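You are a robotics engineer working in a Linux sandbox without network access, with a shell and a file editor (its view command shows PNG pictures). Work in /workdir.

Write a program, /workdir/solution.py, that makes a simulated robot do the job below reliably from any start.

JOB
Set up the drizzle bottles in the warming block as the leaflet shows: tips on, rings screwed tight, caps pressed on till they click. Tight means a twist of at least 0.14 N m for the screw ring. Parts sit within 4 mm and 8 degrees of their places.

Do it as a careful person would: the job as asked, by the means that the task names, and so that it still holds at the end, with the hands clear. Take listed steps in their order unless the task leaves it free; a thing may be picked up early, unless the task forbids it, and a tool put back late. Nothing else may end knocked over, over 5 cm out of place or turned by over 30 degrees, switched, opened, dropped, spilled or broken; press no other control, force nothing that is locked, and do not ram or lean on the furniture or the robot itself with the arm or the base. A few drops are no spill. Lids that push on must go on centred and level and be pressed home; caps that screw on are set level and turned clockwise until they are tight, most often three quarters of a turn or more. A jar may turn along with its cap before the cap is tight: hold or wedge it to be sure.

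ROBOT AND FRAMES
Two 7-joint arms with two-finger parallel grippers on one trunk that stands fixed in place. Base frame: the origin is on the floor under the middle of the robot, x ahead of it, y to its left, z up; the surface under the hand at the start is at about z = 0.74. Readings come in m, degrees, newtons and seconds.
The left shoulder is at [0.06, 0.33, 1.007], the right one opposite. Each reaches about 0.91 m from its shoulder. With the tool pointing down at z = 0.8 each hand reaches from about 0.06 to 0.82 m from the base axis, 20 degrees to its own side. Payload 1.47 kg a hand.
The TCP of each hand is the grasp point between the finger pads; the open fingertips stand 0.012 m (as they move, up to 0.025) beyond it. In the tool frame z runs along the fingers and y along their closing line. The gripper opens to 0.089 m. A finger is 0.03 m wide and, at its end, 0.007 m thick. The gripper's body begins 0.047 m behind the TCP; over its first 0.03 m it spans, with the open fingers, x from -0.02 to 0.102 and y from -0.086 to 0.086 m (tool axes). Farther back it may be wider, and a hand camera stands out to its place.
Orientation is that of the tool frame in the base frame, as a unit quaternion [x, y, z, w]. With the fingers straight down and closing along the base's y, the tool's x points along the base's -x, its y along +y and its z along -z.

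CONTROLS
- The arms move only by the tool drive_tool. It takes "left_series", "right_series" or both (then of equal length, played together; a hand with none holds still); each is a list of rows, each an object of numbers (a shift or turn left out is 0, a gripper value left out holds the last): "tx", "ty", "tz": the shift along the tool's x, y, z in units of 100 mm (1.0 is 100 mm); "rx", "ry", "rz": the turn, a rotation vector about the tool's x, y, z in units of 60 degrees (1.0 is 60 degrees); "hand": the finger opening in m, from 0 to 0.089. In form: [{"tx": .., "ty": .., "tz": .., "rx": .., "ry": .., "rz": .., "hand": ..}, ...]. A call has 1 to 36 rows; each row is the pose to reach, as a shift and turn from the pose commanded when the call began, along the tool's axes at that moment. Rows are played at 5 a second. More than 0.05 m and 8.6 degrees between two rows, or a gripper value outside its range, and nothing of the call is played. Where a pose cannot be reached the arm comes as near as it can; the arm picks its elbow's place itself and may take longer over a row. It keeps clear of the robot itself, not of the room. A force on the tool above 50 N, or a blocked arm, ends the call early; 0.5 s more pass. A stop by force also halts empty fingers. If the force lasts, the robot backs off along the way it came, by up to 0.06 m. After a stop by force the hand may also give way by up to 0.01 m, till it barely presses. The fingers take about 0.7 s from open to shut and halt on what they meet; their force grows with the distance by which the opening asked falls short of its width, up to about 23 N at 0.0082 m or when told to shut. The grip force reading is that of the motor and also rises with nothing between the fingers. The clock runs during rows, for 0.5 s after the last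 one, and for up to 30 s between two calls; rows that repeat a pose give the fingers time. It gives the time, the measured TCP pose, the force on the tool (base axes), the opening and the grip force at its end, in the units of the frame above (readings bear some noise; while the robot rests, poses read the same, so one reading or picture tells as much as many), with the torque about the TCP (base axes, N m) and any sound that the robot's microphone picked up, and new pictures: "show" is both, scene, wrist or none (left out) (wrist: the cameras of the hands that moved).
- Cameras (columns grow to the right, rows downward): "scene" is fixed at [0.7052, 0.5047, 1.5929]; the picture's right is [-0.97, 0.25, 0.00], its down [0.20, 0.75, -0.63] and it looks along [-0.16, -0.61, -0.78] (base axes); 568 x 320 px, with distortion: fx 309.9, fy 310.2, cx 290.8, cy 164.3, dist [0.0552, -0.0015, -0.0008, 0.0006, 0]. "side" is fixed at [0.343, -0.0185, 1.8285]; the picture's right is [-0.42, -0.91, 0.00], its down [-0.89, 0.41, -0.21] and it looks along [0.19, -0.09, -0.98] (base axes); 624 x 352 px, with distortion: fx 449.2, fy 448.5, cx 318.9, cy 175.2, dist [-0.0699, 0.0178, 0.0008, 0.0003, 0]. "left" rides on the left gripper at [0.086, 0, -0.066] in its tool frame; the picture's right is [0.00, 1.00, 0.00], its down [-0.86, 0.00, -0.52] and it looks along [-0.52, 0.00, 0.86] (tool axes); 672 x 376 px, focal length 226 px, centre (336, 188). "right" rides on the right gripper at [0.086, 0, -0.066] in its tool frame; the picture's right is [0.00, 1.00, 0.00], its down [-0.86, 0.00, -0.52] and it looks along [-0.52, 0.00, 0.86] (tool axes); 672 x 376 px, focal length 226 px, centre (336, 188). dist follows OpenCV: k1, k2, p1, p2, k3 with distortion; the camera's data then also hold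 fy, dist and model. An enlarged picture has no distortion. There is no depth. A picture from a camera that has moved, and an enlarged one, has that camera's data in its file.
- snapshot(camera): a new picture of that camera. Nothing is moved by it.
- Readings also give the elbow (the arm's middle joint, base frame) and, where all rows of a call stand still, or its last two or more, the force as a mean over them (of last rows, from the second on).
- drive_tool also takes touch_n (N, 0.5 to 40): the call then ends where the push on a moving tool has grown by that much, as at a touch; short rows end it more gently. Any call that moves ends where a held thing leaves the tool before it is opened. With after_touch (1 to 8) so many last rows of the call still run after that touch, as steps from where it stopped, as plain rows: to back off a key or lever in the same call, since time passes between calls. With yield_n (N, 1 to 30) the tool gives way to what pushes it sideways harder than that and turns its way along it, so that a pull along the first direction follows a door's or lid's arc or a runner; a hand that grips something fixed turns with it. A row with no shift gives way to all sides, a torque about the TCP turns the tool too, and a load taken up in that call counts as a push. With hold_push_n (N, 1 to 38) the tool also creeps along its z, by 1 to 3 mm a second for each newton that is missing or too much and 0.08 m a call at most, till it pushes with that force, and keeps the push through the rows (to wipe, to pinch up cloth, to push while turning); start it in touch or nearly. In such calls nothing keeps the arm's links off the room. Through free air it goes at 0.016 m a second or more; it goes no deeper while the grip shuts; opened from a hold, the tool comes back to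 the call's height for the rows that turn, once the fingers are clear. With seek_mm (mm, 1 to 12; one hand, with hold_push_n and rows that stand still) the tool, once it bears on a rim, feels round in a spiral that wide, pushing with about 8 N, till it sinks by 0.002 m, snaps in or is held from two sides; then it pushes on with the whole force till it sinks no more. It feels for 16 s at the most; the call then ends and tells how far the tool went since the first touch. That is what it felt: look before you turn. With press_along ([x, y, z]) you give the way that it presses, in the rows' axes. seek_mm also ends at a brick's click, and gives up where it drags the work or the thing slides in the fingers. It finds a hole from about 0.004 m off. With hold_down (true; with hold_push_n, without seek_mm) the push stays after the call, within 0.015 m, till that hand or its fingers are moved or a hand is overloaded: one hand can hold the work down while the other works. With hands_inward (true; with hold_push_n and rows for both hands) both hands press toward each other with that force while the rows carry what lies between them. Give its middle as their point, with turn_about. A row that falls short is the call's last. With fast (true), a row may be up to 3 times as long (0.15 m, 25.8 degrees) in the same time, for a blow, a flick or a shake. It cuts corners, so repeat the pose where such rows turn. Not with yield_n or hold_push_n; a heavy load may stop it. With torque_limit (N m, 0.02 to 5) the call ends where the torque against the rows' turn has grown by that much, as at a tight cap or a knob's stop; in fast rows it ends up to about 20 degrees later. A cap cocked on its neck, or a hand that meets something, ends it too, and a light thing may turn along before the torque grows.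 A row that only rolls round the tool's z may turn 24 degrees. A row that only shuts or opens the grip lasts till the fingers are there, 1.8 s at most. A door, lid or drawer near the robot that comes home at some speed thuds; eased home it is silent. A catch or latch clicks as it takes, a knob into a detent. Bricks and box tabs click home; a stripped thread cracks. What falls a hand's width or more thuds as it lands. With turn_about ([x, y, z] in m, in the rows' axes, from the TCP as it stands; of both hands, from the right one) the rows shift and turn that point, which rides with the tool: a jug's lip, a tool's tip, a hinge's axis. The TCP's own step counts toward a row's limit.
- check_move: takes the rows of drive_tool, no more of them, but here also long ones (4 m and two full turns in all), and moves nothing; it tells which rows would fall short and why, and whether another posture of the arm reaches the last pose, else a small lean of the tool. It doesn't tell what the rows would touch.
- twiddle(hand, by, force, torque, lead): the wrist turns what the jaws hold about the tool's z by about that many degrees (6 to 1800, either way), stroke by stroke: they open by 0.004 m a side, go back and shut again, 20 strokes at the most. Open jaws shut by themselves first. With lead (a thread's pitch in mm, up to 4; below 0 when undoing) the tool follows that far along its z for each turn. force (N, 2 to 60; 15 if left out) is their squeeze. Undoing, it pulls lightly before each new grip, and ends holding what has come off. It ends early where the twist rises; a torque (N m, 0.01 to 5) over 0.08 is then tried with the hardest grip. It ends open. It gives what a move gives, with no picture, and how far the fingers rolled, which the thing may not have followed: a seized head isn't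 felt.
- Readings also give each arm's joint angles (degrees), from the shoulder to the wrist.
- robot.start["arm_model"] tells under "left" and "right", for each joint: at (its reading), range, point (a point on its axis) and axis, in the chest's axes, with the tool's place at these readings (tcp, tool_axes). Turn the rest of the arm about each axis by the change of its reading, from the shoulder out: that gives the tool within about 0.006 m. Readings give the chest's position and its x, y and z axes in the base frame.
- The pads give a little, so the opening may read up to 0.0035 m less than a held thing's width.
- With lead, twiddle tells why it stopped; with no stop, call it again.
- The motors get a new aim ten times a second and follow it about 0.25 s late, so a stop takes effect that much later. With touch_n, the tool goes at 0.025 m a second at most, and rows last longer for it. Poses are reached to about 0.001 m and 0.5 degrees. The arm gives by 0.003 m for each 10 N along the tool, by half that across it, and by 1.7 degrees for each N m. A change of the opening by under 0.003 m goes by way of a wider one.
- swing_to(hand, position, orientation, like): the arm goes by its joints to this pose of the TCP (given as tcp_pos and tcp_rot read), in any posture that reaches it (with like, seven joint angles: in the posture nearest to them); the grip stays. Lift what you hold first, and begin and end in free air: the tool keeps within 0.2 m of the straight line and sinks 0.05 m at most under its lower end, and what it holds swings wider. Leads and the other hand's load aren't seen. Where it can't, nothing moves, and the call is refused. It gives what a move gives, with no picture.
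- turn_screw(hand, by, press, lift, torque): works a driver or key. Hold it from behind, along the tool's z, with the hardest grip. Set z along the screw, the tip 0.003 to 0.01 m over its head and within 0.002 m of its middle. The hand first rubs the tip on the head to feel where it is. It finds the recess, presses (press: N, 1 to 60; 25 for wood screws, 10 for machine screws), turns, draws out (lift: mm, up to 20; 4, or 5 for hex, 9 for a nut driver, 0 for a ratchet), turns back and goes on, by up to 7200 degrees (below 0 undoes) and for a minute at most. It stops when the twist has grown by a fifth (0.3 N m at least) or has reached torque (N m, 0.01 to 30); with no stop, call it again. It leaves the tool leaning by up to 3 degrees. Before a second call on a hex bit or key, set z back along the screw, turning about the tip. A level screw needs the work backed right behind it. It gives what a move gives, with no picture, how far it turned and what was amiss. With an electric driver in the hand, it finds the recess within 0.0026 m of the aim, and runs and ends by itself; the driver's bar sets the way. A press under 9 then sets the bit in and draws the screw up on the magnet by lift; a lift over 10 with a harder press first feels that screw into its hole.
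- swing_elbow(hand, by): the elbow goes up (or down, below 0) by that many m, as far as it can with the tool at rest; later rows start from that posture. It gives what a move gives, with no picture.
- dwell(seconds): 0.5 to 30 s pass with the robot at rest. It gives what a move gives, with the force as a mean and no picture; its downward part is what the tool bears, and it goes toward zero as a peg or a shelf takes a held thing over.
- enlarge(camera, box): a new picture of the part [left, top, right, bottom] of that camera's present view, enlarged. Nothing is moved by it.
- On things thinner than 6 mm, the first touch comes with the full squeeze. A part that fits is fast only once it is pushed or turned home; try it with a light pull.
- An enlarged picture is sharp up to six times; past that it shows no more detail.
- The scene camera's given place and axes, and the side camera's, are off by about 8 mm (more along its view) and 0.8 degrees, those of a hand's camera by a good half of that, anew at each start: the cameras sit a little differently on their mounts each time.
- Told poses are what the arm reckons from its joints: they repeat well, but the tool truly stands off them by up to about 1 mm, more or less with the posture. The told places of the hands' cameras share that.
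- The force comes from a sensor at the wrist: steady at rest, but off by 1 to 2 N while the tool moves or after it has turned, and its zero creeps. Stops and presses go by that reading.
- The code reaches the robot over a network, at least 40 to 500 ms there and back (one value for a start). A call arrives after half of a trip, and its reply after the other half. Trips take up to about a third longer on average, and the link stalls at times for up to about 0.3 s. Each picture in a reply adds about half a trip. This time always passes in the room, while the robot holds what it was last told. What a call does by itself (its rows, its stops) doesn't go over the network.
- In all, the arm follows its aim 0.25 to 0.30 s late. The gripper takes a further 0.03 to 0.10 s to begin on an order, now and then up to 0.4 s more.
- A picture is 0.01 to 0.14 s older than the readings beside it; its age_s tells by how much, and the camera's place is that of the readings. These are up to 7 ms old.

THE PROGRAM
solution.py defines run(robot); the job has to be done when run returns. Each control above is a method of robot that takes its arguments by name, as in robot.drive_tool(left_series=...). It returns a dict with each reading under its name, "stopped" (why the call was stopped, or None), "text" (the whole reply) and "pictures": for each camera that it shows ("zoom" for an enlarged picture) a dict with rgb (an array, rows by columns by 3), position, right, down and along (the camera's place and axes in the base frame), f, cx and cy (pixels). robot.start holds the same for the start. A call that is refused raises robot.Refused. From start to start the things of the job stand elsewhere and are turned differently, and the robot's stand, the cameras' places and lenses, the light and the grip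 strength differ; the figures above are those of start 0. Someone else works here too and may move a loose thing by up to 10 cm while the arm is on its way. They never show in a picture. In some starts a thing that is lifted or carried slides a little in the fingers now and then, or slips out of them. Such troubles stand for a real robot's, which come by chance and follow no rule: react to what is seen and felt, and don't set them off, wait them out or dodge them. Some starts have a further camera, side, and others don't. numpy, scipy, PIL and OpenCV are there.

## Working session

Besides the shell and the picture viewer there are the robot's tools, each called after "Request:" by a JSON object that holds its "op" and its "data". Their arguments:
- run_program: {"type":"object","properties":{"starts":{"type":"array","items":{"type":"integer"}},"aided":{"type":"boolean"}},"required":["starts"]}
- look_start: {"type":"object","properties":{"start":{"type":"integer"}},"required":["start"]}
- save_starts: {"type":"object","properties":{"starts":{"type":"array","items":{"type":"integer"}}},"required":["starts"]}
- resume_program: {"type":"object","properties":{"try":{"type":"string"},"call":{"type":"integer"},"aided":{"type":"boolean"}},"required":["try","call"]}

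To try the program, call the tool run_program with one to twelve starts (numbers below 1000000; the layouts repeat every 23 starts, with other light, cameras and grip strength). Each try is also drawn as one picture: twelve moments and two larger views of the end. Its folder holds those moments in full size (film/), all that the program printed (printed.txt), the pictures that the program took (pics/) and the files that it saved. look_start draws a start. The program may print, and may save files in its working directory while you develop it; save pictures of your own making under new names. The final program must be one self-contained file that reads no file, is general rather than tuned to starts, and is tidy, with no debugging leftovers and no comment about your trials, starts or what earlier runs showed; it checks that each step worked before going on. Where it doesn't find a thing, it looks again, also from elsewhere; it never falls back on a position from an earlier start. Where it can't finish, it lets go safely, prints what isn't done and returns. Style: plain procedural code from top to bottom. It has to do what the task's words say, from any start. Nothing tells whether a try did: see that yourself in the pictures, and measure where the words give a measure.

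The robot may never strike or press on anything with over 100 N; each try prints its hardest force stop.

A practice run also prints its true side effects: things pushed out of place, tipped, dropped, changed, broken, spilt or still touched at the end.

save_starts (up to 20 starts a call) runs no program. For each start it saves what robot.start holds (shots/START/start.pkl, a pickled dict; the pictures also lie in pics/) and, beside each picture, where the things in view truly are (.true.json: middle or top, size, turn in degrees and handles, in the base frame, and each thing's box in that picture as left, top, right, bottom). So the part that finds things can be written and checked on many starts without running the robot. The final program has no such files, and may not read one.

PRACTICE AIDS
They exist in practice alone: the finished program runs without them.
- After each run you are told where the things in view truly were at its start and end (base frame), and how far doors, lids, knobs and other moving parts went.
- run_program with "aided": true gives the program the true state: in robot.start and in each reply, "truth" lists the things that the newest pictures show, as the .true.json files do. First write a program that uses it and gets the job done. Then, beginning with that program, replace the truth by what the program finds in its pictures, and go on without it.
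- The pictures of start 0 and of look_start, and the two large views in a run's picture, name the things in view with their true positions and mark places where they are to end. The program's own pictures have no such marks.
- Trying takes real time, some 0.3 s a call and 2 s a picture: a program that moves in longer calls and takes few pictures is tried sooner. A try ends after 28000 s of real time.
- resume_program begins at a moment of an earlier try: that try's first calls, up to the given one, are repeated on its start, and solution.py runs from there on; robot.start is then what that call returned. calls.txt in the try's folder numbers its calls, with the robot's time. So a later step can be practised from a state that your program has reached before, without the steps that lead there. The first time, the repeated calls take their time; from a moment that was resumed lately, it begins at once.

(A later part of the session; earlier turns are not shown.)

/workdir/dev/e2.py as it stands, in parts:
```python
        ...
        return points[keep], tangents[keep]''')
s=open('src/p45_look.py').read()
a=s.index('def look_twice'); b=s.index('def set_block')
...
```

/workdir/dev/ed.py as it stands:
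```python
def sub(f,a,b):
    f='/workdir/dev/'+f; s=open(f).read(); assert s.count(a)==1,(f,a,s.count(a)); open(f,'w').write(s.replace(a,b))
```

Request:
{"op": "run_program", "data": {"starts": [9,12,13,16,17,18,22,2,1,3], "aided": true}}

```text
start 9: the program ran to its end; ended at 119 s after 62 calls; force stops 0; side effects: none; picture: runs/012_start9/film.png
truly, at the start (base frame, m): drizzle bottle middle [0.62, 0.447, 0.762], turned 16.0 degrees; piping tip middle [0.651, -0.289, 0.772], turned -72.0 degrees; drizzle bottle middle [0.369, 0.17, 0.762], turned 171.0 degrees; piping tip middle [0.712, -0.412, 0.76], turned -57.0 degrees; drizzle bottle middle [0.381, 0.285, 0.762], turned 74.0 degrees; piping tip middle [0.728, -0.32, 0.772], turned -133.0 degrees; screw ring middle [0.663, -0.344, 0.762], turned -80.0 degrees; tip cap middle [0.749, 0.045, 0.761], turned 125.0 degrees; screw ring middle [0.477, -0.403, 0.756], turned 31.0 degrees; tip cap middle [0.67, 0.017, 0.761], turned 78.0 degrees; screw ring middle [0.484, -0.119, 0.762], turned 167.0 degrees; tip cap middle [0.624, -0.153, 0.761], turned 90.0 degrees; warming block middle [0.565, -0.02, 0.78], turned -90.0 degrees; drizzle set parts board middle [0.625, -0.02, 0.746], turned -90.0 degrees
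truly, at the end (base frame, m): drizzle bottle middle [0.62, 0.447, 0.762], turned 16.0 degrees; piping tip middle [0.651, -0.289, 0.772], turned -72.0 degrees; drizzle bottle middle [0.369, 0.17, 0.762], turned 171.0 degrees; piping tip middle [0.712, -0.412, 0.76], turned -57.0 degrees; drizzle bottle middle [0.381, 0.285, 0.762], turned 74.0 degrees; piping tip middle [0.728, -0.32, 0.772], turned -133.0 degrees; screw ring middle [0.663, -0.344, 0.762], turned -80.0 degrees; tip cap middle [0.749, 0.045, 0.761], turned 125.0 degrees; screw ring middle [0.477, -0.403, 0.756], turned 31.0 degrees; tip cap middle [0.67, 0.017, 0.761], turned 78.0 degrees; screw ring middle [0.484, -0.119, 0.762], turned 167.0 degrees; tip cap middle [0.624, -0.153, 0.761], turned 90.0 degrees; truffle middle [0.6, 0.688, 0.748], turned 126.0 degrees; truffle middle [0.5, 0.683, 0.748], turned 36.0 degrees; truffle middle [0.58, 0.768, 0.748], turned 108.0 degrees; chocolate heart middle [0.478, 0.762, 0.74], turned -90.0 degrees
Traceback (most recent call last):
  File "solution.py", line 1870, in run
    try: _run(Spy(robot))
         ~~~~^^^^^^^^^^^^
  File "solution.py", line 1788, in run
    setbacks += not attempt(robot, next_step)
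                    ~~~~~~~^^^^^^^^^^^^^^^^^^
  File "solution.py", line 1753, in attempt
    step(robot, *arguments)
    ~~~~^^^^^^^^^^^^^^^^^^^
  File "solution.py", line 1733, in next_step
    fetch_next(robot)
    ~~~~~~~~~~^^^^^^^
  File "solution.py", line 1715, in fetch_next
    return take_up(robot, part, plan)
  File "solution.py", line 1815, in g
    r=f(*a,**k)
  File "solution.py", line 1516, in take_up
    plan = poise(robot, part, plan)
  File "solution.py", line 1815, in g
    r=f(*a,**k)
  File "solution.py", line 1490, in poise
    look_closely(robot, hand, part)
    ~~~~~~~~~~~~^^^^^^^^^^^^^^^^^^^
  File "solution.py", line 1815, in g
    r=f(*a,**k)
  File "solution.py", line 1365, in look_closely
    part.update(pose=fit["pose"], tints=fit["tints"] + part["tints"] * same)
                                                       ~~~~~~~~~~~~~~^~~~~~
TypeError: can't multiply sequence by non-int of type 'numpy.bool'

start 12: the program ran to its end; ended at 116 s after 60 calls; force stops 0; side effects: none; picture: runs/012_start12/film.png
truly, at the start (base frame, m): drizzle bottle middle [0.651, 0.392, 0.762], turned -138.0 degrees; piping tip middle [0.676, -0.052, 0.772], turned 58.0 degrees; drizzle bottle middle [0.513, 0.099, 0.812], turned 132.0 degrees; piping tip middle [0.639, -0.003, 0.772], turned 45.0 degrees; drizzle bottle middle [0.672, 0.164, 0.812], turned -50.0 degrees; piping tip middle [0.535, -0.23, 0.772], turned 164.0 degrees; screw ring middle [0.465, -0.256, 0.758], turned -107.0 degrees; tip cap middle [0.433, -0.029, 0.749], turned -30.0 degrees; screw ring middle [0.604, -0.409, 0.762], turned -2.0 degrees; tip cap middle [0.719, -0.419, 0.761], turned -104.0 degrees; screw ring middle [0.439, -0.145, 0.75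], turned -135.0 degrees; tip cap middle [0.476, -0.306, 0.761], turned -18.0 degrees; warming block middle [0.565, -0.07, 0.78], turned -90.0 degrees; drizzle set parts board middle [0.625, -0.07, 0.746], turned -90.0 degrees
truly, at the end (base frame, m): drizzle bottle middle [0.651, 0.392, 0.762], turned -138.0 degrees; piping tip middle [0.676, -0.052, 0.772], turned 58.0 degrees; drizzle bottle middle [0.513, 0.099, 0.812], turned 132.0 degrees; piping tip middle [0.639, -0.003, 0.772], turned 45.0 degrees; drizzle bottle middle [0.672, 0.164, 0.812], turned -50.0 degrees; piping tip middle [0.535, -0.23, 0.772], turned 164.0 degrees; screw ring middle [0.465, -0.256, 0.758], turned -107.0 degrees; tip cap middle [0.433, -0.029, 0.749], turned -30.0 degrees; screw ring middle [0.604, -0.409, 0.762], turned -2.0 degrees; tip cap middle [0.719, -0.419, 0.761], turned -104.0 degrees; screw ring middle [0.439, -0.145, 0.75], turned -135.0 degrees; tip cap middle [0.476, -0.306, 0.761], turned -18.0 degrees; warming block middle [0.565, -0.07, 0.78], turned -90.0 degrees; drizzle set parts board middle [0.625, -0.07, 0.746], turned -90.0 degrees; drizzle set leaflet middle [0.917, -0.036, 0.873], turned -88.0 degrees; truffle middle [0.5, 0.633, 0.748], turned 36.0 degrees
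Traceback (most recent call last):
  File "solution.py", line 1870, in run
    try: _run(Spy(robot))
         ~~~~^^^^^^^^^^^^
  File "solution.py", line 1788, in run
    setbacks += not attempt(robot, next_step)
                    ~~~~~~~^^^^^^^^^^^^^^^^^^
  File "solution.py", line 1753, in attempt
    step(robot, *arguments)
    ~~~~^^^^^^^^^^^^^^^^^^^
  File "solution.py", line 1733, in next_step
    fetch_next(robot)
    ~~~~~~~~~~^^^^^^^
  File "solution.py", line 1715, in fetch_next
    return take_up(robot, part, plan)
  File "solution.py", line 1815, in g
    r=f(*a,**k)
  File "solution.py", line 1516, in take_up
    plan = poise(robot, part, plan)
  File "solution.py", line 1815, in g
    r=f(*a,**k)
  File "solution.py", line 1490, in poise
    look_closely(robot, hand, part)
    ~~~~~~~~~~~~^^^^^^^^^^^^^^^^^^^
  File "solution.py", line 1815, in g
    r=f(*a,**k)
  File "solution.py", line 1365, in look_closely
    part.update(pose=fit["pose"], tints=fit["tints"] + part["tints"] * same)
                                                       ~~~~~~~~~~~~~~^~~~~~
TypeError: can't multiply sequence by non-int of type 'numpy.bool'

start 13: the program ran to its end; ended at 115 s after 61 calls; force stops 0; side effects: none; picture: runs/012_start13/film.png
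truly, at the start (base frame, m): drizzle bottle middle [0.694, 0.254, 0.812], turned 49.0 degrees; piping tip middle [0.539, -0.271, 0.748], turned 102.0 degrees; drizzle bottle middle [0.649, 0.101, 0.812], turned 96.0 degrees; piping tip middle [0.731, -0.246, 0.772], turned -6.0 degrees; drizzle bottle middle [0.836, 0.125, 0.812], turned -139.0 degrees; piping tip middle [0.709, -0.311, 0.772], turned -17.0 degrees; screw ring middle [0.599, -0.429, 0.762], turned 104.0 degrees; tip cap middle [0.549, -0.401, 0.749], turned 147.0 degrees; screw ring middle [0.794, -0.04, 0.762], turned 88.0 degrees; tip cap middle [0.635, -0.371, 0.761], turned 66.0 degrees; screw ring middle [0.854, -0.147, 0.762], turned -169.0 degrees; tip cap middle [0.553, -0.363, 0.749], turned 46.0 degrees; warming block middle [0.665, -0.07, 0.78], turned -90.0 degrees
truly, at the end (base frame, m): drizzle bottle middle [0.694, 0.254, 0.812], turned 49.0 degrees; piping tip middle [0.539, -0.271, 0.748], turned 102.0 degrees; drizzle bottle middle [0.649, 0.101, 0.812], turned 96.0 degrees; piping tip middle [0.731, -0.246, 0.772], turned -6.0 degrees; drizzle bottle middle [0.836, 0.125, 0.812], turned -139.0 degrees; piping tip middle [0.709, -0.311, 0.772], turned -17.0 degrees; screw ring middle [0.599, -0.429, 0.762], turned 104.0 degrees; tip cap middle [0.549, -0.401, 0.749], turned 147.0 degrees; screw ring middle [0.794, -0.04, 0.762], turned 88.0 degrees; tip cap middle [0.635, -0.371, 0.761], turned 66.0 degrees; screw ring middle [0.854, -0.147, 0.762], turned -169.0 degrees; tip cap middle [0.553, -0.363, 0.749], turned 46.0 degrees; warming block middle [0.665, -0.07, 0.78], turned -90.0 degrees; drizzle set parts board middle [0.725, -0.07, 0.746], turned -90.0 degrees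; truffle middle [0.6, 0.633, 0.748], turned 36.0 degrees; truffle middle [0.7, 0.638, 0.748], turned 126.0 degrees
Traceback (most recent call last):
  File "solution.py", line 1870, in run
    try: _run(Spy(robot))
         ~~~~^^^^^^^^^^^^
  File "solution.py", line 1788, in run
    setbacks += not attempt(robot, next_step)
                    ~~~~~~~^^^^^^^^^^^^^^^^^^
  File "solution.py", line 1753, in attempt
    step(robot, *arguments)
    ~~~~^^^^^^^^^^^^^^^^^^^
  File "solution.py", line 1733, in next_step
    fetch_next(robot)
    ~~~~~~~~~~^^^^^^^
  File "solution.py", line 1715, in fetch_next
    return take_up(robot, part, plan)
  File "solution.py", line 1815, in g
    r=f(*a,**k)
  File "solution.py", line 1516, in take_up
    plan = poise(robot, part, plan)
  File "solution.py", line 1815, in g
    r=f(*a,**k)
  File "solution.py", line 1490, in poise
    look_closely(robot, hand, part)
    ~~~~~~~~~~~~^^^^^^^^^^^^^^^^^^^
  File "solution.py", line 1815, in g
    r=f(*a,**k)
  File "solution.py", line 1365, in look_closely
    part.update(pose=fit["pose"], tints=fit["tints"] + part["tints"] * same)
                                                       ~~~~~~~~~~~~~~^~~~~~
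TypeError: can't multiply sequence by non-int of type 'numpy.bool'

start 16: the program ran to its end; ended at 125 s after 65 calls; force stops 0; side effects: none; picture: runs/012_start16/film.png
truly, at the start (base frame, m): drizzle bottle middle [0.755, 0.337, 0.812], turned 47.0 degrees; piping tip middle [0.596, -0.258, 0.772], turned -40.0 degrees; drizzle bottle middle [0.707, 0.153, 0.812], turned -101.0 degrees; piping tip middle [0.766, -0.374, 0.748], turned 44.0 degrees; drizzle bottle middle [0.721, 0.077, 0.812], turned -137.0 degrees; piping tip middle [0.777, -0.255, 0.772], turned 176.0 degrees; screw ring middle [0.503, -0.331, 0.75], turned -78.0 degrees; tip cap middle [0.486, -0.203, 0.749], turned 107.0 degrees; screw ring middle [0.785, -0.143, 0.762], turned 114.0 degrees; tip cap middle [0.601, -0.301, 0.761], turned -123.0 degrees; screw ring middle [0.718, -0.043, 0.762], turned 42.0 degrees; tip cap middle [0.475, -0.056, 0.749], turned 15.0 degrees; warming block middle [0.615, 0.03, 0.78], turned -90.0 degrees; drizzle set parts board middle [0.675, 0.03, 0.746], turned -90.0 degrees
truly, at the end (base frame, m): drizzle bottle middle [0.755, 0.337, 0.812], turned 47.0 degrees; piping tip middle [0.596, -0.258, 0.772], turned -40.0 degrees; drizzle bottle middle [0.707, 0.153, 0.812], turned -101.0 degrees; piping tip middle [0.766, -0.374, 0.748], turned 44.0 degrees; drizzle bottle middle [0.721, 0.077, 0.812], turned -137.0 degrees; piping tip middle [0.777, -0.255, 0.772], turned 176.0 degrees; screw ring middle [0.503, -0.331, 0.75], turned -78.0 degrees; tip cap middle [0.486, -0.203, 0.749], turned 107.0 degrees; screw ring middle [0.785, -0.143, 0.762], turned 114.0 degrees; tip cap middle [0.601, -0.301, 0.761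], turned -123.0 degrees; screw ring middle [0.718, -0.043, 0.762], turned 42.0 degrees; tip cap middle [0.475, -0.056, 0.749], turned 15.0 degrees; warming block middle [0.615, 0.03, 0.78], turned -90.0 degrees; drizzle set parts board middle [0.675, 0.03, 0.746], turned -90.0 degrees; drizzle set leaflet middle [0.953, 0.079, 0.873], turned -93.0 degrees
Traceback (most recent call last):
  File "solution.py", line 1870, in run
    try: _run(Spy(robot))
         ~~~~^^^^^^^^^^^^
  File "solution.py", line 1788, in run
    setbacks += not attempt(robot, next_step)
                    ~~~~~~~^^^^^^^^^^^^^^^^^^
  File "solution.py", line 1753, in attempt
    step(robot, *arguments)
    ~~~~^^^^^^^^^^^^^^^^^^^
  File "solution.py", line 1733, in next_step
    fetch_next(robot)
    ~~~~~~~~~~^^^^^^^
  File "solution.py", line 1715, in fetch_next
    return take_up(robot, part, plan)
  File "solution.py", line 1815, in g
    r=f(*a,**k)
  File "solution.py", line 1516, in take_up
    plan = poise(robot, part, plan)
  File "solution.py", line 1815, in g
    r=f(*a,**k)
  File "solution.py", line 1490, in poise
    look_closely(robot, hand, part)
    ~~~~~~~~~~~~^^^^^^^^^^^^^^^^^^^
  File "solution.py", line 1815, in g
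    r=f(*a,**k)
  File "solution.py", line 1365, in look_closely
    part.update(pose=fit["pose"], tints=fit["tints"] + part["tints"] * same)
                                                       ~~~~~~~~~~~~~~^~~~~~
TypeError: can't multiply sequence by non-int of type 'numpy.bool'

start 17: the program ran to its end; ended at 138 s after 67 calls; force stops 0; side effects: none; picture: runs/012_start17/film.png
truly, at the start (base frame, m): drizzle bottle middle [0.375, 0.236, 0.762], turned -52.0 degrees; piping tip middle [0.724, -0.398, 0.772], turned -23.0 degrees; drizzle bottle middle [0.442, -0.026, 0.8], turned -63.0 degrees; piping tip middle [0.69, -0.113, 0.772], turned -176.0 degrees; drizzle bottle middle [0.605, 0.256, 0.812], turned 18.0 degrees; piping tip middle [0.717, -0.255, 0.772], turned 96.0 degrees; screw ring middle [0.666, 0.005, 0.762], turned -7.0 degrees; tip cap middle [0.636, -0.232, 0.761], turned -156.0 degrees; screw ring middle [0.614, -0.401, 0.762], turned 107.0 degrees; tip cap middle [0.466, -0.393, 0.749], turned 150.0 degrees; screw ring middle [0.43, -0.158, 0.75], turned 82.0 degrees; tip cap middle [0.443, -0.253, 0.749], turned 117.0 degrees; warming block middle [0.565, -0.07, 0.78], turned -90.0 degrees; drizzle set parts board middle [0.625, -0.07, 0.746], turned -90.0 degrees
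truly, at the end (base frame, m): drizzle bottle middle [0.375, 0.236, 0.762], turned -52.0 degrees; piping tip middle [0.724, -0.398, 0.772], turned -23.0 degrees; drizzle bottle middle [0.442, -0.026, 0.8], turned -63.0 degrees; piping tip middle [0.69, -0.113, 0.772], turned -176.0 degrees; drizzle bottle middle [0.605, 0.256, 0.812], turned 18.0 degrees; piping tip middle [0.717, -0.255, 0.772], turned 96.0 degrees; screw ring middle [0.666, 0.005, 0.762], turned -7.0 degrees; tip cap middle [0.636, -0.232, 0.761], turned -156.0 degrees; screw ring middle [0.614, -0.401, 0.762], turned 107.0 degrees; tip cap middle [0.466, -0.393, 0.749], turned 150.0 degrees; screw ring middle [0.43, -0.158, 0.75], turned 82.0 degrees; tip cap middle [0.443, -0.253, 0.749], turned 117.0 degrees; warming block middle [0.565, -0.07, 0.78], turned -90.0 degrees; drizzle set parts board middle [0.625, -0.07, 0.746], turned -90.0 degrees; truffle middle [0.5, 0.633, 0.748], turned 36.0 degrees; truffle middle [0.6, 0.638, 0.748], turned 126.0 degrees
Setback: the right arm didn't get to a pose
Traceback (most recent call last):
  File "solution.py", line 1870, in run
    try: _run(Spy(robot))
         ~~~~^^^^^^^^^^^^
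  File "solution.py", line 1788, in run
    setbacks += not attempt(robot, next_step)
                    ~~~~~~~^^^^^^^^^^^^^^^^^^
  File "solution.py", line 1753, in attempt
    step(robot, *arguments)
    ~~~~^^^^^^^^^^^^^^^^^^^
  File "solution.py", line 1733, in next_step
    fetch_next(robot)
    ~~~~~~~~~~^^^^^^^
  File "solution.py", line 1715, in fetch_next
    return take_up(robot, part, plan)
  File "solution.py", line 1815, in g
    r=f(*a,**k)
  File "solution.py", line 1516, in take_up
    plan = poise(robot, part, plan)
  File "solution.py", line 1815, in g
    r=f(*a,**k)
  File "solution.py", line 1490, in poise
    look_closely(robot, hand, part)
    ~~~~~~~~~~~~^^^^^^^^^^^^^^^^^^^
  File "solution.py", line 1815, in g
    r=f(*a,**k)
  File "solution.py", line 1365, in look_closely
    part.update(pose=fit["pose"], tints=fit["tints"] + part["tints"] * same)
                                                       ~~~~~~~~~~~~~~^~~~~~
TypeError: can't multiply sequence by non-int of type 'numpy.bool'

start 18: the program ran to its end; ended at 131 s after 63 calls; force stops 0; side effects: none; picture: runs/012_start18/film.png
truly, at the start (base frame, m): drizzle bottle middle [0.638, 0.443, 0.812], turned 5.0 degrees; piping tip middle [0.808, -0.096, 0.772], turned -113.0 degrees; drizzle bottle middle [0.828, 0.191, 0.812], turned 19.0 degrees; piping tip middle [0.741, 0.17, 0.772], turned -16.0 degrees; drizzle bottle middle [0.476, 0.363, 0.762], turned 91.0 degrees; piping tip middle [0.651, -0.329, 0.76], turned -139.0 degrees; screw ring middle [0.541, 0.093, 0.75], turned 41.0 degrees; tip cap middle [0.749, -0.12, 0.761], turned 72.0 degrees; screw ring middle [0.527, -0.068, 0.75], turned -57.0 degrees; tip cap middle [0.544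, -0.006, 0.749], turned 98.0 degrees; screw ring middle [0.774, -0.284, 0.762], turned 27.0 degrees; tip cap middle [0.691, -0.104, 0.761], turned 104.0 degrees; warming block middle [0.665, 0.08, 0.78], turned -90.0 degrees; drizzle set parts board middle [0.725, 0.08, 0.746], turned -90.0 degrees
truly, at the end (base frame, m): drizzle bottle middle [0.638, 0.443, 0.812], turned 5.0 degrees; piping tip middle [0.808, -0.096, 0.772], turned -113.0 degrees; drizzle bottle middle [0.828, 0.191, 0.812], turned 19.0 degrees; piping tip middle [0.741, 0.17, 0.772], turned -16.0 degrees; drizzle bottle middle [0.476, 0.363, 0.762], turned 91.0 degrees; piping tip middle [0.651, -0.329, 0.76], turned -139.0 degrees; screw ring middle [0.541, 0.093, 0.75], turned 41.0 degrees; tip cap middle [0.749, -0.12, 0.761], turned 72.0 degrees; screw ring middle [0.527, -0.068, 0.75], turned -57.0 degrees; tip cap middle [0.544, -0.006, 0.749], turned 98.0 degrees; screw ring middle [0.774, -0.284, 0.762], turned 27.0 degrees; tip cap middle [0.691, -0.104, 0.761], turned 104.0 degrees; warming block middle [0.665, 0.08, 0.78], turned -90.0 degrees; drizzle set parts board middle [0.725, 0.08, 0.746], turned -90.0 degrees; drizzle set leaflet middle [1.002, 0.155, 0.873], turned -93.0 degrees
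Traceback (most recent call last):
  File "solution.py", line 1870, in run
    try: _run(Spy(robot))
         ~~~~^^^^^^^^^^^^
  File "solution.py", line 1788, in run
    setbacks += not attempt(robot, next_step)
                    ~~~~~~~^^^^^^^^^^^^^^^^^^
  File "solution.py", line 1753, in attempt
    step(robot, *arguments)
    ~~~~^^^^^^^^^^^^^^^^^^^
  File "solution.py", line 1733, in next_step
    fetch_next(robot)
    ~~~~~~~~~~^^^^^^^
  File "solution.py", line 1715, in fetch_next
    return take_up(robot, part, plan)
  File "solution.py", line 1815, in g
    r=f(*a,**k)
  File "solution.py", line 1516, in take_up
    plan = poise(robot, part, plan)
  File "solution.py", line 1815, in g
    r=f(*a,**k)
  File "solution.py", line 1490, in poise
    look_closely(robot, hand, part)
    ~~~~~~~~~~~~^^^^^^^^^^^^^^^^^^^
  File "solution.py", line 1815, in g
    r=f(*a,**k)
  File "solution.py", line 1365, in look_closely
    part.update(pose=fit["pose"], tints=fit["tints"] + part["tints"] * same)
                                                       ~~~~~~~~~~~~~~^~~~~~
TypeError: can't multiply sequence by non-int of type 'numpy.bool'

start 22: the program ran to its end; ended at 117 s after 60 calls; force stops 0; side effects: none; picture: runs/012_start22/film.png
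truly, at the start (base frame, m): drizzle bottle middle [0.721, -0.134, 0.812], turned -55.0 degrees; piping tip middle [0.63, 0.081, 0.772], turned -60.0 degrees; drizzle bottle middle [0.425, 0.247, 0.762], turned -103.0 degrees; piping tip middle [0.58, -0.4, 0.772], turned -79.0 degrees; drizzle bottle middle [0.699, 0.288, 0.812], turned 116.0 degrees; piping tip middle [0.49, -0.177, 0.76], turned 11.0 degrees; screw ring middle [0.774, -0.26, 0.762], turned -125.0 degrees; tip cap middle [0.753, -0.028, 0.761], turned -47.0 degrees; screw ring middle [0.76, -0.409, 0.762], turned 163.0 degrees; tip cap middle [0.727, -0.333, 0.761], turned 42.0 degrees; screw ring middle [0.513, -0.114, 0.757], turned 41.0 degrees; tip cap middle [0.488, -0.044, 0.749], turned -51.0 degrees; warming block middle [0.615, -0.07, 0.78], turned -90.0 degrees
truly, at the end (base frame, m): drizzle bottle middle [0.721, -0.134, 0.812], turned -55.0 degrees; piping tip middle [0.63, 0.081, 0.772], turned -60.0 degrees; drizzle bottle middle [0.425, 0.247, 0.762], turned -103.0 degrees; piping tip middle [0.58, -0.4, 0.772], turned -79.0 degrees; drizzle bottle middle [0.699, 0.288, 0.812], turned 116.0 degrees; piping tip middle [0.49, -0.177, 0.76], turned 11.0 degrees; screw ring middle [0.774, -0.26, 0.762], turned -125.0 degrees; tip cap middle [0.753, -0.028, 0.761], turned -47.0 degrees; screw ring middle [0.76, -0.409, 0.762], turned 163.0 degrees; tip cap middle [0.727, -0.333, 0.761], turned 42.0 degrees; screw ring middle [0.513, -0.114, 0.757], turned 41.0 degrees; tip cap middle [0.488, -0.044, 0.749], turned -51.0 degrees; truffle middle [0.55, 0.633, 0.748], turned 36.0 degrees; warming block middle [0.615, -0.07, 0.78], turned -90.0 degrees; truffle middle [0.65, 0.638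, 0.748], turned 126.0 degrees
Traceback (most recent call last):
  File "solution.py", line 1870, in run
    try: _run(Spy(robot))
         ~~~~^^^^^^^^^^^^
  File "solution.py", line 1788, in run
    setbacks += not attempt(robot, next_step)
                    ~~~~~~~^^^^^^^^^^^^^^^^^^
  File "solution.py", line 1753, in attempt
    step(robot, *arguments)
    ~~~~^^^^^^^^^^^^^^^^^^^
  File "solution.py", line 1733, in next_step
    fetch_next(robot)
    ~~~~~~~~~~^^^^^^^
  File "solution.py", line 1715, in fetch_next
    return take_up(robot, part, plan)
  File "solution.py", line 1815, in g
    r=f(*a,**k)
  File "solution.py", line 1516, in take_up
    plan = poise(robot, part, plan)
  File "solution.py", line 1815, in g
    r=f(*a,**k)
  File "solution.py", line 1490, in poise
    look_closely(robot, hand, part)
    ~~~~~~~~~~~~^^^^^^^^^^^^^^^^^^^
  File "solution.py", line 1815, in g
    r=f(*a,**k)
  File "solution.py", line 1365, in look_closely
    part.update(pose=fit["pose"], tints=fit["tints"] + part["tints"] * same)
                                                       ~~~~~~~~~~~~~~^~~~~~
TypeError: can't multiply sequence by non-int of type 'numpy.bool'

start 2: the program ran to its end; ended at 114 s after 61 calls; force stops 0; side effects: none; picture: runs/012_start2/film.png
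truly, at the start (base frame, m): drizzle bottle middle [0.708, -0.026, 0.812], turned -7.0 degrees; piping tip middle [0.652, 0.235, 0.772], turned -49.0 degrees; drizzle bottle middle [0.614, 0.324, 0.812], turned 48.0 degrees; piping tip middle [0.434, -0.043, 0.748], turned 82.0 degrees; drizzle bottle middle [0.529, 0.388, 0.812], turned 50.0 degrees; piping tip middle [0.454, -0.247, 0.76], turned 6.0 degrees; screw ring middle [0.686, -0.275, 0.762], turned -57.0 degrees; tip cap middle [0.488, 0.16, 0.761], turned -94.0 degrees; screw ring middle [0.517, -0.148, 0.762], turned 60.0 degrees; tip cap middle [0.751, -0.253, 0.761], turned -129.0 degrees; screw ring middle [0.454, -0.181, 0.75], turned 83.0 degrees; tip cap middle [0.571, -0.228, 0.761], turned 132.0 degrees; warming block middle [0.565, 0.08, 0.78], turned -90.0 degrees; drizzle set parts board middle [0.625, 0.08, 0.746], turned -90.0 degrees
truly, at the end (base frame, m): drizzle bottle middle [0.708, -0.026, 0.812], turned -7.0 degrees; piping tip middle [0.652, 0.235, 0.772], turned -49.0 degrees; drizzle bottle middle [0.614, 0.324, 0.812], turned 48.0 degrees; piping tip middle [0.434, -0.043, 0.748], turned 82.0 degrees; drizzle bottle middle [0.529, 0.388, 0.812], turned 50.0 degrees; piping tip middle [0.454, -0.247, 0.76], turned 6.0 degrees; screw ring middle [0.686, -0.275, 0.762], turned -57.0 degrees; tip cap middle [0.488, 0.16, 0.761], turned -94.0 degrees; screw ring middle [0.517, -0.148, 0.762], turned 60.0 degrees; tip cap middle [0.751, -0.253, 0.761], turned -129.0 degrees; screw ring middle [0.454, -0.181, 0.75], turned 83.0 degrees; tip cap middle [0.571, -0.228, 0.761], turned 132.0 degrees; warming block middle [0.565, 0.08, 0.78], turned -90.0 degrees; drizzle set parts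 board middle [0.625, 0.08, 0.746], turned -90.0 degrees; drizzle set leaflet middle [0.887, 0.114, 0.873], turned -91.0 degrees
Traceback (most recent call last):
  File "solution.py", line 1870, in run
    try: _run(Spy(robot))
         ~~~~^^^^^^^^^^^^
  File "solution.py", line 1788, in run
    setbacks += not attempt(robot, next_step)
                    ~~~~~~~^^^^^^^^^^^^^^^^^^
  File "solution.py", line 1753, in attempt
    step(robot, *arguments)
    ~~~~^^^^^^^^^^^^^^^^^^^
  File "solution.py", line 1733, in next_step
    fetch_next(robot)
    ~~~~~~~~~~^^^^^^^
  File "solution.py", line 1715, in fetch_next
    return take_up(robot, part, plan)
  File "solution.py", line 1815, in g
    r=f(*a,**k)
  File "solution.py", line 1516, in take_up
    plan = poise(robot, part, plan)
  File "solution.py", line 1815, in g
    r=f(*a,**k)
  File "solution.py", line 1490, in poise
    look_closely(robot, hand, part)
    ~~~~~~~~~~~~^^^^^^^^^^^^^^^^^^^
  File "solution.py", line 1815, in g
    r=f(*a,**k)
  File "solution.py", line 1365, in look_closely
    part.update(pose=fit["pose"], tints=fit["tints"] + part["tints"] * same)
                                                       ~~~~~~~~~~~~~~^~~~~~
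TypeError: can't multiply sequence by non-int of type 'numpy.bool'

start 1: the program ran to its end; ended at 131 s after 67 calls; force stops 0; side effects: none; picture: runs/012_start1/film.png
truly, at the start (base frame, m): drizzle bottle middle [0.495, 0.068, 0.8], turned -124.0 degrees; piping tip middle [0.623, -0.087, 0.772], turned -39.0 degrees; drizzle bottle middle [0.712, 0.49, 0.812], turned 29.0 degrees; piping tip middle [0.683, -0.076, 0.772], turned -73.0 degrees; drizzle bottle middle [0.715, 0.242, 0.812], turned -57.0 degrees; piping tip middle [0.729, -0.051, 0.772], turned -148.0 degrees; screw ring middle [0.743, 0.154, 0.762], turned 2.0 degrees; tip cap middle [0.514, -0.191, 0.749], turned 109.0 degrees; screw ring middle [0.731, 0.005, 0.762], turned -179.0 degrees; tip cap middle [0.66, -0.173, 0.761], turned -78.0 degrees; screw ring middle [0.567, -0.253, 0.757], turned 12.0 degrees; tip cap middle [0.779, -0.067, 0.761], turned -119.0 degrees; warming block middle [0.615, 0.13, 0.78], turned -90.0 degrees; drizzle set parts board middle [0.675, 0.13, 0.746], turned -90.0 degrees
truly, at the end (base frame, m): drizzle bottle middle [0.495, 0.068, 0.8], turned -124.0 degrees; piping tip middle [0.623, -0.087, 0.772], turned -39.0 degrees; drizzle bottle middle [0.712, 0.49, 0.812], turned 29.0 degrees; piping tip middle [0.683, -0.076, 0.772], turned -73.0 degrees; drizzle bottle middle [0.715, 0.242, 0.812], turned -57.0 degrees; piping tip middle [0.729, -0.051, 0.772], turned -148.0 degrees; screw ring middle [0.743, 0.154, 0.762], turned 2.0 degrees; tip cap middle [0.514, -0.191, 0.749], turned 109.0 degrees; screw ring middle [0.731, 0.005, 0.762], turned -179.0 degrees; tip cap middle [0.66, -0.173, 0.761], turned -78.0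 degrees; screw ring middle [0.567, -0.253, 0.757], turned 12.0 degrees; tip cap middle [0.779, -0.067, 0.761], turned -119.0 degrees; warming block middle [0.615, 0.13, 0.78], turned -90.0 degrees; drizzle set parts board middle [0.675, 0.13, 0.746], turned -90.0 degrees; drizzle set leaflet middle [0.945, 0.137, 0.873], turned -92.0 degrees; truffle middle [0.65, 0.838, 0.748], turned 126.0 degrees
Setback: the right arm stopped on its way: stopped (right hand): the arm was blocked; the commanded pose is now the measured one
Setback: the right arm stopped on its way: stopped (right hand): the arm was blocked; the commanded pose is now the measured one
Traceback (most recent call last):
  File "solution.py", line 1870, in run
    try: _run(Spy(robot))
         ~~~~^^^^^^^^^^^^
  File "solution.py", line 1788, in run
    setbacks += not attempt(robot, next_step)
                    ~~~~~~~^^^^^^^^^^^^^^^^^^
  File "solution.py", line 1753, in attempt
    step(robot, *arguments)
    ~~~~^^^^^^^^^^^^^^^^^^^
  File "solution.py", line 1733, in next_step
    fetch_next(robot)
    ~~~~~~~~~~^^^^^^^
  File "solution.py", line 1715, in fetch_next
    return take_up(robot, part, plan)
  File "solution.py", line 1815, in g
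    r=f(*a,**k)
  File "solution.py", line 1516, in take_up
    plan = poise(robot, part, plan)
  File "solution.py", line 1815, in g
    r=f(*a,**k)
  File "solution.py", line 1490, in poise
    look_closely(robot, hand, part)
    ~~~~~~~~~~~~^^^^^^^^^^^^^^^^^^^
  File "solution.py", line 1815, in g
    r=f(*a,**k)
  File "solution.py", line 1365, in look_closely
    part.update(pose=fit["pose"], tints=fit["tints"] + part["tints"] * same)
                                                       ~~~~~~~~~~~~~~^~~~~~
TypeError: can't multiply sequence by non-int of type 'numpy.bool'

start 3: the program ran to its end; ended at 127 s after 63 calls; force stops 0; side effects: none; picture: runs/012_start3/film.png
truly, at the start (base frame, m): drizzle bottle middle [0.764, -0.025, 0.812], turned 135.0 degrees; piping tip middle [0.474, -0.151, 0.76], turned 163.0 degrees; drizzle bottle middle [0.636, 0.402, 0.812], turned 171.0 degrees; piping tip middle [0.547, -0.065, 0.772], turned -76.0 degrees; drizzle bottle middle [0.745, 0.33, 0.812], turned 84.0 degrees; piping tip middle [0.779, -0.231, 0.772], turned 115.0 degrees; screw ring middle [0.504, 0.136, 0.75], turned -162.0 degrees; tip cap middle [0.71, -0.235, 0.761], turned 26.0 degrees; screw ring middle [0.688, -0.315, 0.75], turned 5.0 degrees; tip cap middle [0.684, 0.069, 0.761], turned 172.0 degrees; screw ring middle [0.61, -0.232, 0.762], turned 111.0 degrees; tip cap middle [0.632, -0.158, 0.761], turned -18.0 degrees; warming block middle [0.615, 0.08, 0.78], turned -90.0 degrees; drizzle set parts board middle [0.675, 0.08, 0.746], turned -90.0 degrees
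truly, at the end (base frame, m): drizzle bottle middle [0.764, -0.025, 0.812], turned 135.0 degrees; piping tip middle [0.474, -0.151, 0.76], turned 163.0 degrees; drizzle bottle middle [0.636, 0.402, 0.812], turned 171.0 degrees; piping tip middle [0.547, -0.065, 0.772], turned -76.0 degrees; drizzle bottle middle [0.745, 0.33, 0.812], turned 84.0 degrees; piping tip middle [0.779, -0.231, 0.772], turned 115.0 degrees; screw ring middle [0.504, 0.136, 0.75], turned -162.0 degrees; tip cap middle [0.71, -0.235, 0.761], turned 26.0 degrees; screw ring middle [0.688, -0.315, 0.75], turned 5.0 degrees; tip cap middle [0.684, 0.069, 0.761], turned 172.0 degrees; screw ring middle [0.61, -0.232, 0.762], turned 111.0 degrees; tip cap middle [0.632, -0.158, 0.761], turned -18.0 degrees; warming block middle [0.615, 0.08, 0.78], turned -90.0 degrees; drizzle set parts board middle [0.675, 0.08, 0.746], turned -90.0 degrees; drizzle set leaflet middle [0.969, 0.06, 0.873], turned -91.0 degrees
Traceback (most recent call last):
  File "solution.py", line 1870, in run
    try: _run(Spy(robot))
         ~~~~^^^^^^^^^^^^
  File "solution.py", line 1788, in run
    setbacks += not attempt(robot, next_step)
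                    ~~~~~~~^^^^^^^^^^^^^^^^^^
  File "solution.py", line 1753, in attempt
    step(robot, *arguments)
    ~~~~^^^^^^^^^^^^^^^^^^^
  File "solution.py", line 1733, in next_step
    fetch_next(robot)
    ~~~~~~~~~~^^^^^^^
  File "solution.py", line 1715, in fetch_next
    return take_up(robot, part, plan)
  File "solution.py", line 1815, in g
    r=f(*a,**k)
  File "solution.py", line 1516, in take_up
    plan = poise(robot, part, plan)
  File "solution.py", line 1815, in g
    r=f(*a,**k)
  File "solution.py", line 1490, in poise
    look_closely(robot, hand, part)
    ~~~~~~~~~~~~^^^^^^^^^^^^^^^^^^^
  File "solution.py", line 1815, in g
    r=f(*a,**k)
  File "solution.py", line 1365, in look_closely
    part.update(pose=fit["pose"], tints=fit["tints"] + part["tints"] * same)
                                                       ~~~~~~~~~~~~~~^~~~~~
TypeError: can't multiply sequence by non-int of type 'numpy.bool'
```

```bash
cd /workdir/dev; python - <<'E'
from ed import sub
sub('src/p45_look.py','tints=fit["tints"] + part["tints"] * same)','tints=fit["tints"] + (part["tints"] if same else []))')
E
cd ../runs; for s in 1 17; do grep -v "^ *[0-9.]* *\(ring\|cap\|tip\) \|^ *File\|^    [a-z~]\|^   *[~^]" 012_start$s/log.txt | cut -c1-220; done; cat 012_start1/calls.txt | sed -n '1,70p' | tr '\n' ';'
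```

```text
   0.0    STOPPED swing_to stopped (right hand): the arm was blocked; the commanded pose is now the measured one
   1.9 SETBACK the right arm stopped on its way: stopped (right hand): the arm was blocked; the commanded pose is now the measured one
   3.6    STOPPED swing_to stopped (right hand): the arm was blocked; the commanded pose is now the measured one
   5.6 SETBACK the right arm stopped on its way: stopped (right hand): the arm was blocked; the commanded pose is now the measured one
  87.0 survey ['pink', 'white', 'dark'] block [615.3 128.9 806.8] cpu62
  87.0     bottle white 0.67 [712. 490. 812.] t0 err[0.4 0.2 0.3] tilt 0/0
  87.0     bottle dark 0.59 [496.  67. 801.] t0 err[ 1.  -0.8  0.6] tilt 0/0
  87.0     bottle pink 0.50 [715. 242. 813.] t0 err[0.1 0.4 0.9] tilt 0/0
  87.0 TAKE bottle white [712. 490. 812.] t0 left w1 c0.4 pick0 b0
 130.9 Traceback (most recent call last):
TypeError: can't multiply sequence by non-int of type 'numpy.bool'

 130.9 END [('bottle', 0), ('bottle', 1), ('bottle', 2), ('tip', 0), ('tip', 1), ('tip', 2), ('ring', 0), ('ring', 1), ('ring', 2), ('cap', 0), ('cap', 1), ('cap', 2)] cpu64 MB 348
  82.6 survey ['pink', 'white', 'dark'] block [566.6 -69.7 807.5] cpu61
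  82.6     bottle pink 0.58 [605. 257. 812.] t0 err[0.1 0.7 0. ] tilt 0/0
  82.6     bottle white 0.52 [443. -26. 800.] t0 err[ 0.7 -0.1 -0. ] tilt 0/0
  82.6     bottle dark 0.38 [376. 235. 764.] t90 err[ 0.8 -1.   1.6] tilt 90/90
  82.6 TAKE bottle dark [376. 235. 764.] t90 right w2 c6.5 pick30 b60
 116.6    REFUSED swing_to it found no way there; nothing moved
 116.6    TEXT ['right hand out of reach, approached as far as the arm can: row 17 (row 17: the arm would meet the other arm; short by 0.007 m and 2.0 degrees)']
 121.0 SETBACK the right arm didn't get to a pose
 122.7 TAKE bottle pink [605. 257. 812.] t0 left w0 c0.8 pick10 b10
 137.8 Traceback (most recent call last):
TypeError: can't multiply sequence by non-int of type 'numpy.bool'

 137.8 END [('bottle', 0), ('bottle', 1), ('bottle', 2), ('tip', 0), ('tip', 1), ('tip', 2), ('ring', 0), ('ring', 1), ('ring', 2), ('cap', 0), ('cap', 1), ('cap', 2)] cpu64 MB 341
1 1.9 s swing_to;2 3.6 s dwell;3 5.6 s swing_to;4 7.2 s dwell;5 9.9 s swing_to;6 11.0 s drive_tool;7 13.8 s swing_to;8 16.6 s swing_to;9 16.8 s enlarge;10 19.4 s swing_to;11 21.1 s swing_to;12 21.3 s enlarge;13 24.5 s swing_to;14 24.7 s enlarge;15 26.6 s swing_to;16 28.5 s swing_to;17 28.6 s enlarge;18 31.4 s swing_to;19 34.1 s swing_to;20 34.2 s enlarge;21 38.0 s swing_to;22 38.2 s enlarge;23 40.2 s swing_to;24 40.4 s enlarge;25 42.1 s swing_to;26 43.5 s swing_to;27 43.7 s enlarge;28 45.5 s swing_to;29 47.2 s swing_to;30 47.4 s enlarge;31 49.2 s swing_to;32 51.7 s swing_to;33 52.8 s drive_tool;34 54.3 s swing_to;35 56.0 s swing_to;36 56.2 s enlarge;37 58.8 s swing_to;38 61.3 s swing_to;39 61.5 s enlarge;40 64.8 s swing_to;41 65.0 s enlarge;42 66.9 s swing_to;43 68.6 s swing_to;44 68.8 s enlarge;45 70.7 s swing_to;46 72.6 s swing_to;47 72.7 s enlarge;48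 75.2 s swing_to;49 75.4 s enlarge;50 77.0 s swing_to;51 78.4 s swing_to;52 78.6 s enlarge;53 80.9 s swing_to;54 82.3 s swing_to;55 82.5 s enlarge;56 84.8 s swing_to;57 87.0 s swing_to;58 87.1 s enlarge;59 119.6 s swing_to;60 121.3 s swing_to;61 123.4 s drive_tool;62 125.5 s swing_to;63 127.4 s swing_to;64 128.7 s drive_tool;65 128.9 s enlarge;66 130.9 s drive_tool;67 131.1 s enlarge;
```

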